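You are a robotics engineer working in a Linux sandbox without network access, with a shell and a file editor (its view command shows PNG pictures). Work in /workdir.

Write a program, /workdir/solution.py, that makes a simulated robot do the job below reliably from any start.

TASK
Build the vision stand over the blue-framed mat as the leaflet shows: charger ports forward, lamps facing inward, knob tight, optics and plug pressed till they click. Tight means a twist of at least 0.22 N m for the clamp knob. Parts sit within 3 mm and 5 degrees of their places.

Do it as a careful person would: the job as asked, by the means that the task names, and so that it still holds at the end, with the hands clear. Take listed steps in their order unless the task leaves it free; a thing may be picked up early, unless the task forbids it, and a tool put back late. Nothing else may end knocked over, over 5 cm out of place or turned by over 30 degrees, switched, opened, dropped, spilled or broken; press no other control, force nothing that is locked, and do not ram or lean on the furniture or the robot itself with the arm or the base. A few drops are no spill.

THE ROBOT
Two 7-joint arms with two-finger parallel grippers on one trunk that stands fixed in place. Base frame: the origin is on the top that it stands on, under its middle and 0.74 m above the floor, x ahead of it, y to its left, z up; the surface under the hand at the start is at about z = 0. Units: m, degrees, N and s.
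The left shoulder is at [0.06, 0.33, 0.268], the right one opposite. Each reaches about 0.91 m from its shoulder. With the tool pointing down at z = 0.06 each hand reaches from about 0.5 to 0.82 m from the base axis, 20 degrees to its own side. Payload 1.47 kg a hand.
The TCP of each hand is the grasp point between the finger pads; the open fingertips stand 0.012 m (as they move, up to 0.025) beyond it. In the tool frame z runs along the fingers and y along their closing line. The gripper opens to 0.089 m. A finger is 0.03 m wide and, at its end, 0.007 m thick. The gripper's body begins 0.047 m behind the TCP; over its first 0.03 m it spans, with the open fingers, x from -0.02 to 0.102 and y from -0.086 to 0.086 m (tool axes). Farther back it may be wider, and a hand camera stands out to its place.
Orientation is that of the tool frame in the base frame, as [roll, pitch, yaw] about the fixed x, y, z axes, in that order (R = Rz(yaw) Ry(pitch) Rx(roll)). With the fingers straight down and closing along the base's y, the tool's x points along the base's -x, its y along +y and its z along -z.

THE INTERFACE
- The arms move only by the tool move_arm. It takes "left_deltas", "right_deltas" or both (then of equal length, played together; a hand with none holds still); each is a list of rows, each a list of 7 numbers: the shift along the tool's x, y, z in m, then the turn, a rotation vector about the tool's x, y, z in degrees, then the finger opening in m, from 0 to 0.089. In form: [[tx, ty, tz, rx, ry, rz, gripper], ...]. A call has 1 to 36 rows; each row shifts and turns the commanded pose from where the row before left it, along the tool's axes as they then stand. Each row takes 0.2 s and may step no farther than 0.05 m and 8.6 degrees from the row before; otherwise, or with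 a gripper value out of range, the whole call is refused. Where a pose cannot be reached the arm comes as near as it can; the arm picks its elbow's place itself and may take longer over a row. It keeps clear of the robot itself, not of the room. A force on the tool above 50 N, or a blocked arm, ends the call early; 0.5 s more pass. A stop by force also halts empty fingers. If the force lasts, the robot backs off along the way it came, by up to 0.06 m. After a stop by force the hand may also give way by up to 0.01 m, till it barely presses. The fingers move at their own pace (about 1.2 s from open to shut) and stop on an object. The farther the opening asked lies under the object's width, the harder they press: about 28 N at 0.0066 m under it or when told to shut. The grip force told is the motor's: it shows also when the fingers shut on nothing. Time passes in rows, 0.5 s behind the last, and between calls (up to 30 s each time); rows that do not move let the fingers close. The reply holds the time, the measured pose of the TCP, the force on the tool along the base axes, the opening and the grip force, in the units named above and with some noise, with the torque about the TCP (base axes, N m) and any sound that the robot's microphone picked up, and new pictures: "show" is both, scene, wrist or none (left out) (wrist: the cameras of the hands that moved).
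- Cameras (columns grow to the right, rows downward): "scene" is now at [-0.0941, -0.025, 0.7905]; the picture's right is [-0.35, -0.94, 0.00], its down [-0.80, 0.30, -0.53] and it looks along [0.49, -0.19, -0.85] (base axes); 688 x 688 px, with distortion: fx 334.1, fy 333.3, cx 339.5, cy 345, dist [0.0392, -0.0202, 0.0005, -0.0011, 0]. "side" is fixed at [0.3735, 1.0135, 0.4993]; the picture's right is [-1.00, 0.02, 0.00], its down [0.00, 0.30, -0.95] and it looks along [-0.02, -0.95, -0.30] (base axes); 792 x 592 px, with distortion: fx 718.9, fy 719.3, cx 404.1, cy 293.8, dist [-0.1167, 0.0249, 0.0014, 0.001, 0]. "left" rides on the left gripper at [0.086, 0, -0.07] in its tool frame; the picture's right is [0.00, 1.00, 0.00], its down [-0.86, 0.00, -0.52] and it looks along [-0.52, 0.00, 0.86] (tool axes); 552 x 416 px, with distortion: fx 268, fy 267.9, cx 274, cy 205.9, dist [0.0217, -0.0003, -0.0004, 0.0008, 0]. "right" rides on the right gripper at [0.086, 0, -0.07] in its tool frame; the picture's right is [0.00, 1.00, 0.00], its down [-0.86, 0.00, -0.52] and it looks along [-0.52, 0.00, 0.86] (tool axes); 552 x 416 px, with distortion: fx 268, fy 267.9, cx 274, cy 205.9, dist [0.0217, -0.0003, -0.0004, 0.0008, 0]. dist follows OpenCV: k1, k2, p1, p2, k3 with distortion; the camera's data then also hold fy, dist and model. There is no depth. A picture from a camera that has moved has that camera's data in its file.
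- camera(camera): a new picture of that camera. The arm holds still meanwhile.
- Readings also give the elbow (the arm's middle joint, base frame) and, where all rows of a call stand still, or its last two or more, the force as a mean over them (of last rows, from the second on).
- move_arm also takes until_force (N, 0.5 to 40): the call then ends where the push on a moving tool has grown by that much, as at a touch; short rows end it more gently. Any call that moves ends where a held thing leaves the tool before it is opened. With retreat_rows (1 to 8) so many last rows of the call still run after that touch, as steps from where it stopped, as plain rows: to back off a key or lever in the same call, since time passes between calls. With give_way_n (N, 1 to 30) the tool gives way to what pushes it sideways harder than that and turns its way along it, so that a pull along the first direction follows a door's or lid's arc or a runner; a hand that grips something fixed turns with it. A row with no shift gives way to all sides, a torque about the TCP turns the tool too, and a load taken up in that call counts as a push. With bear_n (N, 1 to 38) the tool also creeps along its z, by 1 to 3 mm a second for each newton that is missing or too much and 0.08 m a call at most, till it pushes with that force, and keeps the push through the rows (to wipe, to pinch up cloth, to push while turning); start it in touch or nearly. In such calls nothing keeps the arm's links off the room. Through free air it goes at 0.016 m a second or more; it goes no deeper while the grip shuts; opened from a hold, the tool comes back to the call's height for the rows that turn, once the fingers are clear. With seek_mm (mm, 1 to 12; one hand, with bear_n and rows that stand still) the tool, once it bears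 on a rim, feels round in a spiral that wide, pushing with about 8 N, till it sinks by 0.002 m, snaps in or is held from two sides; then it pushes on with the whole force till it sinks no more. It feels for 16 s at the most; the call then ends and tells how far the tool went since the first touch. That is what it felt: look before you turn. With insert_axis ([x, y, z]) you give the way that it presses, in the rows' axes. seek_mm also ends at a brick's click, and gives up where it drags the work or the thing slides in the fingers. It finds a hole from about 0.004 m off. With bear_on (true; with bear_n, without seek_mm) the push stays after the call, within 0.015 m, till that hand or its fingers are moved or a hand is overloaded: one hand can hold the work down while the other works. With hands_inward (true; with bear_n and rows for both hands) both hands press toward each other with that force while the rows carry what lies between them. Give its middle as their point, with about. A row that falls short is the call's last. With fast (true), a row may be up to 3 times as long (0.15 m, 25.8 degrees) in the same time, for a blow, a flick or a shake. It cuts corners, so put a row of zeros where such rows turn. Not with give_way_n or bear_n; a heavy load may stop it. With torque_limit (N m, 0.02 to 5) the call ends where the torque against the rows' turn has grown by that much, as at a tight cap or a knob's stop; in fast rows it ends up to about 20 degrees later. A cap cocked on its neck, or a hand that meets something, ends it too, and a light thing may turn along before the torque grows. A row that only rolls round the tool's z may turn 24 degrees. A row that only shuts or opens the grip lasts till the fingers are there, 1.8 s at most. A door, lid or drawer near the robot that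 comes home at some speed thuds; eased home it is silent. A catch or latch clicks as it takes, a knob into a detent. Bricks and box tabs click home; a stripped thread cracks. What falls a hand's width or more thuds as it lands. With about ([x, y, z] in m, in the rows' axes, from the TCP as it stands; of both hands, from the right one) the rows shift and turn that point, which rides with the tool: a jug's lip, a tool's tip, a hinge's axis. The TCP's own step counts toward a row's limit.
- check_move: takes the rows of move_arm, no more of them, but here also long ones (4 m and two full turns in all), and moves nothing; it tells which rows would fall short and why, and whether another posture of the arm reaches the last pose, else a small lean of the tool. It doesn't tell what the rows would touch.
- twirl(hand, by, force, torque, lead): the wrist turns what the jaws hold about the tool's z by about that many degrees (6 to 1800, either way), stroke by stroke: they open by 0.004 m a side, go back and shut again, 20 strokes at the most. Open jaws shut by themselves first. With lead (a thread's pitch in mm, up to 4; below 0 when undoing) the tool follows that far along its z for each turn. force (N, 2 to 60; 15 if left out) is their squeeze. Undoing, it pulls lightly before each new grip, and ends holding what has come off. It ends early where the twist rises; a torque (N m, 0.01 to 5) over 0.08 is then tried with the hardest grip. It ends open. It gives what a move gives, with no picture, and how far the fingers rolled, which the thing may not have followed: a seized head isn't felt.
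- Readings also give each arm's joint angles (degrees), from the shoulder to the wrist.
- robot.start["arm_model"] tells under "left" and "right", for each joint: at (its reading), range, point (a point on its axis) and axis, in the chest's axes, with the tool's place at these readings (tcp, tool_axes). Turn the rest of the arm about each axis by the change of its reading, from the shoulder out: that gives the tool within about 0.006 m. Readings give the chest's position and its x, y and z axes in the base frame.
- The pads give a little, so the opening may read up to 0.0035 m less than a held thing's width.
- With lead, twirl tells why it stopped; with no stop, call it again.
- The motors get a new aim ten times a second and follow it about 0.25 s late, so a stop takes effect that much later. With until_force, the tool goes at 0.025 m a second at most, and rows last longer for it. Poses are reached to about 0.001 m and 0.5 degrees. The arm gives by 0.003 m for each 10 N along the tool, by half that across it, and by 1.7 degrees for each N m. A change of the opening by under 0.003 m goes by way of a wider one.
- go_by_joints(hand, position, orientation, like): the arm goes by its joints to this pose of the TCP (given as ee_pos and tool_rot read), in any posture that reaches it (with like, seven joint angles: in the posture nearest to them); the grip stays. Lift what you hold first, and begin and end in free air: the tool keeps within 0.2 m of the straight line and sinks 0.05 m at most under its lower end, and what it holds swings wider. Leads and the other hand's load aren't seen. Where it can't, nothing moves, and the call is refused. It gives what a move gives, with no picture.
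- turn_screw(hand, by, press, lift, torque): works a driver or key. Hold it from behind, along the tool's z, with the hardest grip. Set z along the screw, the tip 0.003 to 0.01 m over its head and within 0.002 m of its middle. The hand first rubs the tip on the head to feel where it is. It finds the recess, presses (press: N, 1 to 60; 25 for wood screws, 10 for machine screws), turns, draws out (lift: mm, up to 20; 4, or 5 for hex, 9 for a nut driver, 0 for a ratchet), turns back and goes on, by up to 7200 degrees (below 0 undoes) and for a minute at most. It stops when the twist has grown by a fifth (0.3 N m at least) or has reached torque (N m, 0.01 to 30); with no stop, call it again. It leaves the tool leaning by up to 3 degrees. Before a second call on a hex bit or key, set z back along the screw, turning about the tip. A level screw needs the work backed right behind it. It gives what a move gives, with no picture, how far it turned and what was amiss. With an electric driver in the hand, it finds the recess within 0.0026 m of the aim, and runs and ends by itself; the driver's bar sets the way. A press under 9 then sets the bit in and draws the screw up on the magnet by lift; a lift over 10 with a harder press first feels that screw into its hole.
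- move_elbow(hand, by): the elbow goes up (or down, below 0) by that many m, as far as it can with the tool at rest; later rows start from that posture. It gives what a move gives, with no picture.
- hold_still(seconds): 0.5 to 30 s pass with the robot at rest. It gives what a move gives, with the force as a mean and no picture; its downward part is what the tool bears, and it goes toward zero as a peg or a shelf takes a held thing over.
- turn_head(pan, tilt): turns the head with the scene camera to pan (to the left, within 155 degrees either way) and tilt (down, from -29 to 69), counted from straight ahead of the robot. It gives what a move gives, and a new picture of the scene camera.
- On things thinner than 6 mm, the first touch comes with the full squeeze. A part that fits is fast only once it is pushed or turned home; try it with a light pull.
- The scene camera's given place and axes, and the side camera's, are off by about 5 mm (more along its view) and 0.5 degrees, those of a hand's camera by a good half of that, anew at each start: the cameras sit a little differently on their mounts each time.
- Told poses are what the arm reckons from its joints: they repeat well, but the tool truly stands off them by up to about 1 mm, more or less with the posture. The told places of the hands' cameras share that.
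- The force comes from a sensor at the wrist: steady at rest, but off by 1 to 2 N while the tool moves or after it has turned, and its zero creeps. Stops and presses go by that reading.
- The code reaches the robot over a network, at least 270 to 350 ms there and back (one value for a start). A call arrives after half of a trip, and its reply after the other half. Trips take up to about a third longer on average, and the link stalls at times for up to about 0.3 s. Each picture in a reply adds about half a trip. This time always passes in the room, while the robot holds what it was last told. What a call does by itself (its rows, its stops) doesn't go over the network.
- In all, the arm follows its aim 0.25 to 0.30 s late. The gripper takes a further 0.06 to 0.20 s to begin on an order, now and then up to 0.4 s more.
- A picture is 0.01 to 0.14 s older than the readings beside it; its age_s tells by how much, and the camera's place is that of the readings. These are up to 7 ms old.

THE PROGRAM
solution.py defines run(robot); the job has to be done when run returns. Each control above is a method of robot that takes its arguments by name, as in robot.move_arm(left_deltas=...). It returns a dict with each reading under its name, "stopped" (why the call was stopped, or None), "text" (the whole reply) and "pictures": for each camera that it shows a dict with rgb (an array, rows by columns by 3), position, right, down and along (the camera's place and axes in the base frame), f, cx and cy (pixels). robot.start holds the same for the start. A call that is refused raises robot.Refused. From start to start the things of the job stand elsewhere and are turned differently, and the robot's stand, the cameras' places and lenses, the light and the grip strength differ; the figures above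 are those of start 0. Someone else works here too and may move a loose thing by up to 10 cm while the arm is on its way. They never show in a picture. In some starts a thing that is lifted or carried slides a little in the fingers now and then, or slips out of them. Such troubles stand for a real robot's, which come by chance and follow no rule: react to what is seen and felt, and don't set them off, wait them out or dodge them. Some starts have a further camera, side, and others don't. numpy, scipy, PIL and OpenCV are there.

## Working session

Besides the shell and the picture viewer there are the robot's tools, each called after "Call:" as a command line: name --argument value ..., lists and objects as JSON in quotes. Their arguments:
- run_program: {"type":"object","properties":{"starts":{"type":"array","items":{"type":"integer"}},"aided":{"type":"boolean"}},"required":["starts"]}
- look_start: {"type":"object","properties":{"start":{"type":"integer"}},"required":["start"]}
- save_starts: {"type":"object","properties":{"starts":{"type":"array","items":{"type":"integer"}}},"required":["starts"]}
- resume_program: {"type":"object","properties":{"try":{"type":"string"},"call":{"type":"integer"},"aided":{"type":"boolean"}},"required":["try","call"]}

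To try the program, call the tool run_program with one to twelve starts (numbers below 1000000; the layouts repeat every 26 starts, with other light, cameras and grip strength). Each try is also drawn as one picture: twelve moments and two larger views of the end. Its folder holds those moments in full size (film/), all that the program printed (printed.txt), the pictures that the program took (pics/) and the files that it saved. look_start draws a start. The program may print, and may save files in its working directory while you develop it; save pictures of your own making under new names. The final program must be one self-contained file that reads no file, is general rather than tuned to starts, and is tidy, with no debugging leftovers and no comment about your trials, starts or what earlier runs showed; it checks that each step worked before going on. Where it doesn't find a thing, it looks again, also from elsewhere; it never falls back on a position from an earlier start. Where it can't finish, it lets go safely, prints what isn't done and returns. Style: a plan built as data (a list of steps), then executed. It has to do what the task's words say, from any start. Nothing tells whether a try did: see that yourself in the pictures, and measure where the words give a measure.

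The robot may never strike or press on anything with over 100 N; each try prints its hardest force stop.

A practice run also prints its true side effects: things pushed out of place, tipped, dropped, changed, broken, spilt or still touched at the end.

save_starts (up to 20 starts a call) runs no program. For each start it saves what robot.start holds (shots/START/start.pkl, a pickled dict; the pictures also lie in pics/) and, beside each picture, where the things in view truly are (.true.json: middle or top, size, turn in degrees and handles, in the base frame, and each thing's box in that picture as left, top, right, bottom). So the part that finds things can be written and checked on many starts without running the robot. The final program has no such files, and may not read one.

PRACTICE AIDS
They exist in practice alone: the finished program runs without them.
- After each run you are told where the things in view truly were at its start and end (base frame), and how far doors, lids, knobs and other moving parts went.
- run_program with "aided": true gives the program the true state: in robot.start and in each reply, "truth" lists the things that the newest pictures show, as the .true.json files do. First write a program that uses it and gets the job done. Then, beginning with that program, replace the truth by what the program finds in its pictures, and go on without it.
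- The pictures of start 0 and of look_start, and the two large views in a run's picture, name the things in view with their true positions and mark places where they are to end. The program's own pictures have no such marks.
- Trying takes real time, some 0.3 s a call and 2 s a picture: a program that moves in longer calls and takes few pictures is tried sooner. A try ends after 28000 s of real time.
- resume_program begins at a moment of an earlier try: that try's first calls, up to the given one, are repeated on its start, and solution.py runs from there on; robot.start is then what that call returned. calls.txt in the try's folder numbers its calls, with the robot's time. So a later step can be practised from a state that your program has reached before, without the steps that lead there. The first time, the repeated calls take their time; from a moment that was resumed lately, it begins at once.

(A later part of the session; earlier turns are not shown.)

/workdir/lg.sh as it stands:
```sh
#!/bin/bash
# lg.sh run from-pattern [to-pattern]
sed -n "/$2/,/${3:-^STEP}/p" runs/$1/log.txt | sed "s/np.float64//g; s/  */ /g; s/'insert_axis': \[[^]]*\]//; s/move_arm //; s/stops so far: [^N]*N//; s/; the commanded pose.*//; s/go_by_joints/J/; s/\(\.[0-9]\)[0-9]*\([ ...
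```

```bash
cd /workdir && W=250 ./lg.sh 014_start3 "STEP clamp knob" "xxxx" | grep -v " J " | cut -c1-250 | sed 's/M \[[^]]*\]//' 
```

```text
STEP clamp knob 1.1 left 0 90 [0. 0. 6.]
 #304 l 1r {'show': 'wrist'} t 818.8 p [493.3 88.7 132.2] F [ 0.2 -0.1 0. ]  w 48.3 0.1 
recheck clamp knob [0. 0.] 0.77 ((0.94), (0.79), 1) [492.48 87.94 10.98]
 #305 l 6r t 821.3 p [492.2 88.6 71.5] F [ 0.3 -0.1 0. ]  w 48.3 0.2 
 #306 l 1r {'show': 'wrist'} t 822.6 p [492.2 88.8 71.4] F [ 0.4 -0.2 -0.2]  w 48.3 0.1 
recheck clamp knob [0. 0.] 0.76 ((0.97), (0.77), 1) [492.74 87.96 10.94]
 #307 l 9r {'until_force': 5} t 825.8 p [492.7 88.5 31.4] F [-0.2 -0.1 0. ]  w 48.3 0.1 
short ((0.0005604904330130076), (0.5250030021321967))
 #308 l 1r t 828.0 p [492.7 88.6 31.5] F [0. 0. 0.1]  w 32.7 27.2 
 #309 l 2r t 829.2 p [492.7 88.6 31.5] F [-0.1 -0.1 0.1]  w 32.7 27.8 
width -0.0013000000000000025
 #310 l 8r t 831.8 p [491.9 88.1 131.9] F [ 0. -0.1 -0.4]  w 32.7 27.6 
 #312 l 5r t 836.1 p [448.4 -55.2 230.6] F [-0.1 -0.1 0. ]  w 32.7 27.1 
 #313 l 1r {'show': 'wrist'} t 837.1 p [448.1 -55.4 231.2] F [ 0. -0.2 0. ]  w 32.7 27.3 
host [-1.09 -0.16 -0.02 0. -0.01 -0.39] 0.64
held [-0.3 0.13 0.22] 0.5 0.77
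 #314 l 1r t 838.5 p [447.4 -55.5 221.1] F [ 0.2 -0.2 -0.1]  w 32.7 27.7 
 #315 l 11r {'until_force': 4} t 841.0 p [447.8 -55.4 214.2] F [-0.7 0.2 0.4]  w 32.7 27.6 stopped in row 8 (left hand): the force on the tool changed by as much as was asked
short [ 0.61 -0.09 7.3 ]
 #316 l 5r {'bear_n': 6} t 842.9 p [447.7 -55.5 214.2] F [-1. 1.4 5.9]  w 32.7 28.0 
 #317 twirl l {'by': 1800, 'force': 20, 'torque': 0.35, 'lead': 1.25} t 909.2 p [446.9 -54.6 211.4] F [-0.5 0.4 -0.2]  w 49.0 0.0 fingers rolled: 1010.0 strokes: 7
short [-1.36 0.31 4.5 ]
 #318 twirl l {'by': 1800, 'force': 20, 'torque': 0.35, 'lead': 1.25} t 974.9 p [447.2 -54.9 208.3] F [-0.7 0.4 -0.2]  w 49.0 0.0 fingers rolled: 910.0 strokes: 6
short [-1.16 0.08 1.4 ]
 #319 twirl l {'by': 1800, 'force': 20, 'torque': 0.35, 'lead': 1.25} t 1011.6 p [447.4 -54.8 207.9] F [-0.2 0.1 0.4]  w 50.2 0.1 fingers rolled: 258.0 strokes: 4 stopped: the twist at the wrist rose to the torque asked for
short [0.21 0.88 1. ]
 #320 l 1r t 1013.4 p [447.4 -54.8 207.8] F [-0.3 -0.2 0.2]  w 48.3 0.1 
 #321 l 3r t 1015.0 p [447.2 -55.1 253.6] F [-0.1 0.2 0.5]  w 48.3 0.2 
 #322 l 1r {'show': 'wrist'} t 1016.0 p [447. -55. 253.1] F [0. 0.1 0.1]  w 48.3 0.0 
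seated [-1.02 0.3 -0.3 -0.01 -0.07 -0.01] [447.74 -55.49 186.28] ('TRUE', [0.447, -0.055, 0.186], -77.0, 0, [0.175, 0.197])
 #323 l 5r t 1018.2 p [448.2 -55. 286.7] F [-0.2 -0.1 0. ]  w 48.3 0.1 
STEP purple pin 1.2 left 0 15 [0. 0. 4.]
 #325 l 1r {'show': 'wrist'} t 1023.4 p [ 225.4 -198.7 147.6] F [-0.1 -0.1 -0.1]  w 31.2 0.0 
recheck purple pin [0. 0.] 0.46 ((0.45), (0.69), 1) [ 224.17 -199.56 18.6 ]
 #326 l 5r t 1025.8 p [ 224.6 -198.5 87.6] F [-0.1 -0.1 0.6]  w 31.2 0.1 
 #327 l 1r {'show': 'wrist'} t 1026.9 p [ 224.5 -198.5 87.7] F [-0.2 0.1 0.2]  w 31.2 0.1 
recheck purple pin [0. 0.] 0.5 ((0.45), (0.75), 1) [ 223.96 -199.29 18.58]
 #328 l 11r {'until_force': 5} t 1030.4 p [ 223.9 -199. 47.2] F [-0.4 0. -0.1]  w 31.2 0.0 
short ((0.0004868731579305304), (0.25272985633602163))
 #329 l 1r t 1032.0 p [ 222.9 -198.7 47.1] F [-0.1 -0.1 0. ]  w 16.7 24.9 
 #330 l 2r t 1033.5 p [ 222.9 -198.7 47.1] F [ 0. -0.1 0. ]  w 16.7 24.9 
width -0.00030000000000000165
 #331 l 9r t 1036.2 p [ 224.9 -198.5 146.8] F [ 0.2 -0.1 -0.4]  w 16.7 24.7 
 #333 l 5r t 1041.6 p [400.2 -54.4 219.8] F [-0.5 0.1 -0.7]  w 16.7 24.9 
 #334 l 1r {'show': 'wrist'} t 1042.7 p [400.4 -54.8 220.2] F [-0.3 0.1 -0.4]  w 16.7 24.3 
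host [-0.96 -0.39 -0.28 -0.03 -0.05 -0.51] 0.85
held [-0.69 0.11 0.14] 0.3 0.64
 #335 l 1r t 1044.0 p [399.6 -55.8 209.6] F [-0.4 0.3 -0.5]  w 16.7 25.0 
 #336 l 15r {'until_force': 4} t 1046.3 p [399.7 -55.4 202.9] F [ 0.2 0.4 -0.2]  w 16.7 24.5 stopped in row 8 (left hand): the force on the tool changed by as much as was asked
short [ 0.19 -0.03 13.45]
 #337 l 5r {'bear_n': 12, 'seek_mm': 4, } t 1049.1 p [399.6 -55.7 189.1] F [-0.1 0.8 1. ]  w 16.7 24.3 the left tool went since the first touch: [-0.0002, -0.0004, -0.0008] heard: snap stopped in row 5 (left hand): it sank and bears
short [ 0.09 -0.34 -0.35]
 #338 l 1r t 1050.6 p [399.6 -55.7 189. ] F [0. 0. 0.1]  w 30.8 0.1 
 #339 l 3r t 1052.1 p [399. -55.2 233.6] F [-0.1 -0.2 0.2]  w 30.8 0.1 
 #340 l 1r {'show': 'wrist'} t 1053.2 p [399.1 -55.5 233.7] F [0. 0. 0.1]  w 30.8 0.2 
seated [-0.35 0.31 -0.67 -0.05 0.01 -0. ] [399.91 -55.6 160.77] 
 #341 l 2r t 1054.8 p [400.5 -55.4 270.4] F [ 0. 0. -0.3]  w 30.8 0.1 
STEP ring light 6.3 left -30 225 [-10. 0. 4.]
 #345 l 1r {'show': 'wrist'} t 1072.4 p [ 25.4 -225.7 141.4] F [-0.2 0.3 -0.1]  w 71.1 0.1 
recheck ring light [0. 0.] 0.74 ((0.89), (0.78), 1) [ 24.71 -226.62 13.35]
 #346 l 5r t 1074.8 p [ 24.1 -224.9 81.3] F [-0.6 0.5 -0.5]  w 71.1 0.0 
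 #347 l 1r {'show': 'wrist'} t 1075.9 p [ 24.2 -224.7 81.4] F [-0.4 0.2 -0.1]  w 71.1 0.1 
recheck ring light [0. 0.] 0.77 ((0.8), (0.86), 1) [ 24.57 -227.27 13.29]
 #348 l 11r {'until_force': 5} t 1079.4 p [ 23.8 -227.8 40.3] F [ 0.1 -0.3 0.1]  w 71.1 0.0 
short ((0.0011616540825129197), (0.3379283623133754))
 #349 l 1r t 1081.5 p [ 23.8 -227.7 40.5] F [-0.1 0.1 0.3]  w 58.1 24.5 
 #350 l 2r t 1082.8 p [ 23.8 -227.7 40.5] F [0. 0.2 0.2]  w 58.1 25.2 
width 9.999999999999593e-05
 #351 l 9r t 1085.4 p [ 24.5 -224.8 141.2] F [-0.4 0.1 -0.5]  w 58.1 24.6 
 #355 l 5r t 1095.2 p [334. -54.3 213.5] F [ 0.8 -0.7 -0.2]  w 58.1 24.2 
 #356 l 1r {'show': 'wrist'} t 1096.3 p [333.9 -54.3 213.2] F [ 0.7 -0.7 -0.2]  w 58.1 24.7 
host [ 0.11 -0.35 -0.05 -0.07 -0.12 0.05] 0.87
held [-0.27 0.06 -0.15] 0.3 0.82
 #357 l 1r t 1097.7 p [333. -54.9 202. ] F [ 1.4 -0.6 -0.4]  w 58.1 24.2 
 #358 l 15r {'until_force': 4} t 1101.8 p [332.7 -55.9 183.4] F [-0.3 -0.1 0.6]  w 58.1 24.7 stopped in row 15 (left hand): the force on the tool changed by as much as was asked
short [-0.61 -0.35 0.64]
 #359 l 6r {'bear_n': 25} t 1104.0 p [331.9 -58.2 182.2] F [-3.4 12.7 24. ]  w 58.1 24.8 
short [-1.41 -2.64 -0.55]
 #360 l 1r t 1106.4 p [332.3 -57.8 183.2] F [-0.1 0. 0.1]  w 71.8 0.1 
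 #361 l 3r t 1107.9 p [327.2 -60.2 214. ] F [-0.1 -0.2 0.1]  w 71.8 0.1 
 #362 l 1r {'show': 'wrist'} t 1108.9 p [327.2 -60.4 213.9] F [-0.1 -0.1 0. ]  w 71.8 0.1 
seated [-0.76 -1.63 -0.14 0.46 -0.26 0.06] [335. -55.36 155.89] ('TRUE', [0.334, -0.056, 0.156], 113.0, 1, [0.142, 0.17])
 #363 l 3r t 1110.8 p [334.8 -54.5 263.8] F [ 0.2 -0.3 0.1]  w 71.8 0.0 
STEP lens 3.0 right 0 15 [5. 0. 4.]
 #368 r 1r {'show': 'wrist'} t 1131.7 p [ 583.1 -318. 148.8] F [ 0.5 -0.2 0.3]  w 50.2 0.1 
recheck lens [0. 0.] 0.34 ((0.18), (0.79), 1) [ 581.94 -312.93 20.65]
 #369 r 5r t 1134.1 p [ 580.8 -318.1 89.3] F [0.2 0. 0.3]  w 50.2 0.0 
 #370 r 1r {'show': 'wrist'} t 1135.2 p [ 580.6 -318.4 89.4] F [ 0.1 -0.2 0.5]  w 50.2 0.1 
recheck lens [0. 0.] 0.31 ((0.17), (0.75), 1) [ 581.52 -312.38 20.54]
 #371 r 9r {'until_force': 5} t 1138.4 p [ 582.4 -317.1 48.9] F [ 0.5 -0.1 0.3]  w 50.2 0.0 
short ((0.0004856079059365263), (0.19060758111668313))
 #372 r 1r t 1140.1 p [ 582.6 -317.2 49.1] F [-0.3 -0.2 -0.2]  w 36.1 24.3 
 #373 r 2r t 1141.4 p [ 582.6 -317.1 49.1] F [ 0.2 -0.1 -0.2]  w 36.1 24.9 
width 0.00010000000000000286
 #374 r 7r t 1143.7 p [ 581.6 -318.2 148.4] F [-0.1 -0.2 -0.7]  w 36.1 24.4 
 #376 r 5r t 1151.2 p [330.7 -56.2 233.1] F [ 0.5 -0.2 -0.7]  w 36.1 24.3 
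 #377 r 1r {'show': 'wrist'} t 1152.2 p [330.7 -56.2 233.3] F [ 0.2 -0.6 -0.6]  w 36.1 24.4 
host [-0.02 -0.42 -0.06 -0. 0.01 -0. ] 0.84
held [-0.7 0.04 0.06] 0.5 0.68
 #378 r 1r t 1153.6 p [328.5 -57.1 222. ] F [ 0.6 -0.3 -0.8]  w 36.1 24.9 
 #379 r 18r {'until_force': 4} t 1158.0 p [330.5 -56.6 196.1] F [-0.5 0.9 1.4]  w 36.1 24.6 heard: snap
short [ 1.13 0.81 -1.15]
 #380 r 6r {'bear_n': 25} t 1160.1 p [330. -55. 194.2] F [-9.7 -3.1 23.5]  w 36.1 24.2 heard: snap, pop
short [ 0.64 2.42 -3.05]
 #381 r 1r t 1162.5 p [330. -55.7 194.8] F [0.2 0.2 0.3]  w 50.2 0.1 
 #382 r 3r t 1163.9 p [330.4 -56.8 227.1] F [ 0.4 0.3 -0.4]  w 50.2 0.1 
 #383 r 1r {'show': 'wrist'} t 1165.0 p [330.4 -56.8 226.8] F [ 0.6 0.5 -0.2]  w 50.2 0.0 
seated [-0.07 1.2 -1. -0.13 -0.08 -0.02] [334.94 -55.78 168.17] ('TRUE', [0.334, -0.055, 0.167], -56.0, 1, [0.146, 0.188])
 #384 r 3r t 1166.7 p [329.5 -57.3 276.8] F [0. 0.2 0.1]  w 49.8 0.0 
STEP camera 1.0 left 0 0 [ 0. 0. 10.]
 #391 l 1r {'show': 'wrist'} t 1186.4 p [128.9 -47.2 135.8] F [-0.1 0. 0.1]  w 58.1 0.1 
recheck camera [0. 0.] 0.6 ((0.67), (0.73), 1) [127.46 -49.01 18.89]
 #392 l 4r t 1188.5 p [127.7 -48.2 94.9] F [-0.3 0.1 0.4]  w 58.1 0.0 
 #393 l 1r {'show': 'wrist'} t 1189.7 p [127.8 -48.2 95.1] F [-0.2 0.1 0.2]  w 58.1 0.0 
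recheck camera [0. 0.] 0.67 ((0.65), (0.84), 1) [127.52 -49.19 18.75]
 #394 l 14r {'until_force': 5} t 1194.0 p [126.8 -48.2 34.4] F [ 0. -0.1 0. ]  w 58.1 0.0 
short ((0.0006882216086069294), (0.1796213927557713))
 #395 l 1r t 1195.7 p [126.7 -48. 34.5] F [0.1 0.3 0.3]  w 44.1 25.4 
 #396 l 2r t 1197.0 p [126.7 -48. 34.5] F [0.1 0.3 0.3]  w 44.1 25.5 
width 0.00010000000000000286
 #397 l 9r t 1199.8 p [127.5 -48.3 135.6] F [-0.2 -0.3 -1.3]  w 44.1 25.3 
 #398 l 20r t 1205.8 p [334.3 -55.7 297.7] F [-0.6 0.3 -1.7]  w 44.1 25.4 
 #399 l 6r t 1207.9 p [334.8 -55.1 237.8] F [-0.5 0.2 -1.2]  w 44.1 25.0 
 #400 l 1r {'show': 'wrist'} t 1209.0 p [334.6 -54.9 237.9] F [-0.5 0.5 -1.5]  w 44.1 25.0 
host [-1.1 0.49 -0.1 -0. -0. -0. ] 0.46
held [-0.33 0.12 -0.1 ] 0.4 0.81
 #401 l 1r t 1210.4 p [334.5 -54.8 226.7] F [-0.3 0.2 -1.4]  w 44.1 24.9 
 #402 l 8r {'until_force': 4} t 1213.0 p [334.6 -55.4 216.5] F [-0.2 0.5 1.4]  w 44.1 25.3 heard: snap
short [ 0.46 -0.43 -0.89]
 #403 l 6r {'bear_n': 25} t 1215.0 p [333.7 -57. 216. ] F [-7.6 5. 23.2]  w 44.1 25.1 
short [-0.45 -2.03 -1.39]
 #404 l 1r t 1217.4 p [334.1 -56.4 216.3] F [ 0. -0.2 -0.1]  w 58.1 0.1 
 #405 l 3r t 1218.8 p [334.7 -54.7 246.8] F [ 0. 0.1 -0.3]  w 58.1 0.1 
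 #406 l 1r {'show': 'wrist'} t 1219.9 p [334.5 -54.9 246.5] F [-0.1 0. -0.2]  w 58.1 0.0 
seated [ 0.02 -0.96 -0.72 0.16 -0.14 0.02] [333.72 -55.3 201.72] ('TRUE', [0.333, -0.056, 0.201], -95.0, 1, [0.182, 0.22])
 #407 l 3r t 1221.7 p [334.9 -55.8 298.6] F [ 0.1 0.1 -0.3]  w 58.1 0.0 
STEP radio plug 1.6 left 0 0 [0. 0. 8.]
 #410 l 1r {'show': 'wrist'} t 1232.0 p [ 227.3 -147.2 142.7] F [0. 0.1 0. ]  w 28.1 0.1 
recheck radio plug [0. 0.] 0.38 ((0.63), (0.48), 1) [ 226.94 -147.23 17.61]
 #411 l 5r t 1234.5 p [ 227.5 -147.2 82.9] F [ 0.1 -0.3 -0.3]  w 28.1 0.2 
 #412 l 1r {'show': 'wrist'} t 1235.5 p [ 227.5 -146.8 82.9] F [-0.1 0. -0.2]  w 28.1 0.1 
recheck radio plug [0. 0.] 0.49 ((0.63), (0.62), 1) [ 226.96 -147.45 17.61]
 #413 l 10r {'until_force': 5} t 1238.8 p [ 227.2 -147. 42.7] F [ 0. -0.2 0.2]  w 28.1 0.1 
short ((0.0004934060480236334), (0.17429171339593721))
 #414 l 1r t 1240.5 p [ 227.4 -147.3 43.5] F [ 0.1 -0.2 1.7]  w 14.1 23.8 
 #415 l 2r t 1241.8 p [ 227.4 -147.2 43.5] F [ 0.3 -0.5 1.9]  w 14.1 23.4 
width 9.99999999999994e-05
 #416 l 8r t 1244.3 p [ 227. -146.6 141.9] F [ 0.2 -0.1 -0.2]  w 14.1 23.9 
 #418 l 6r t 1249.2 p [332.8 -55.7 277.1] F [-0.1 0.3 -0.4]  w 14.1 23.9 
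 #419 l 1r {'show': 'wrist'} t 1250.4 p [332.9 -55.6 277.3] F [ 0. 0.3 -0.3]  w 14.1 23.4 
host [-0.56 -0.61 -0.28 0.01 -0.01 0. ] 0.8
held [-0.08 -0.02 -0.15] 0.1 0.52
 #420 l 1r t 1251.9 p [333.6 -55.4 266.4] F [ 0.1 0.1 -0.1]  w 14.1 23.9 
 #421 l 10r {'until_force': 4} t 1254.2 p [333.8 -55.3 259.9] F [0. 0. 0.2]  w 14.1 23.8 stopped in row 8 (left hand): the force on the tool changed by as much as was asked
short [0.41 0.52 5.65]
 #422 l 5r {'bear_n': 25, 'seek_mm': 4, } t 1257.9 p [333.3 -56.8 253.8] F [0.7 1.3 2.8]  w 14.1 23.7 the left tool went since the first touch: [-0.0003, -0.0008, -0.005] heard: snap stopped in row 5 (left hand): it sank and bears
short [-0.1 -0.98 -0.45]
 #423 l 1r t 1259.5 p [332.4 -57. 253.2] F [0. 0.2 0.1]  w 27.7 0.1 
 #424 l 3r t 1260.9 p [333.5 -56.8 298.5] F [0.5 0. 0.3]  w 27.7 0.1 
 #425 l 1r {'show': 'wrist'} t 1262.0 p [332.8 -57.1 298.2] F [0. 0. 0.]  w 27.7 0.0 
seated [-0.03 -0.22 -1.05 0.03 0.02 0. ] [333.07 -55.92 228.44] ('TRUE', [0.333, -0.056, 0.228], 51.0, 0, [0.21, 0.245])
 #426 l 2r t 1263.5 p [333.5 -54.7 334.3] F [0. 0.4 0.1]  w 27.7 0.1 
```

```bash
cd /workdir && cat dev/t_leaf.py; ls -t pics | head -50; ls /tmp/*.png | head -80
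```

```text
exec(open('dev/h1.py').read())
best=[]
for r in ['runs/014_start3','runs/014_start11','runs/011_start3','runs/011_start8','runs/011_start10']:
    D=load(r); T=D['plate']@FURNITURE[1][1]@turn(EZ,-90)
    for p in D['pics']: best.append((p,T))
ims=[]
for cx in (-150,-50,50,150):
    c=np.array([cx,-45,0])*1e-3; pts=c+np.array([[a,b,0] for a in(-.05,0,.05) for b in(-.08,0,.05)])
    def q(o):
        p,T=o; w=apply(T,c); return p.shows(apply(T,pts)).mean()**3*(unit(p.eye-w)@T[:3,2])**.5/((w-p.eye)@p.T[:3,2]).clip(0.02)
    p,T=max(best,key=lambda o:np.nan_to_num(q(o))); ims.append(ortho(p,T,(cx-55,cx+55),(-140,10),0.3,0))
mont(ims,4,'pics/a.png')
a.png
b.pngls: cannot access '/tmp/*.png': No such file or directory
```

```bash
cd /workdir && export OMP_NUM_THREADS=1 OPENBLAS_NUM_THREADS=1 && python3 dev/t_leaf.py 2>&1 | tail -3
```

```text
(no output)
```

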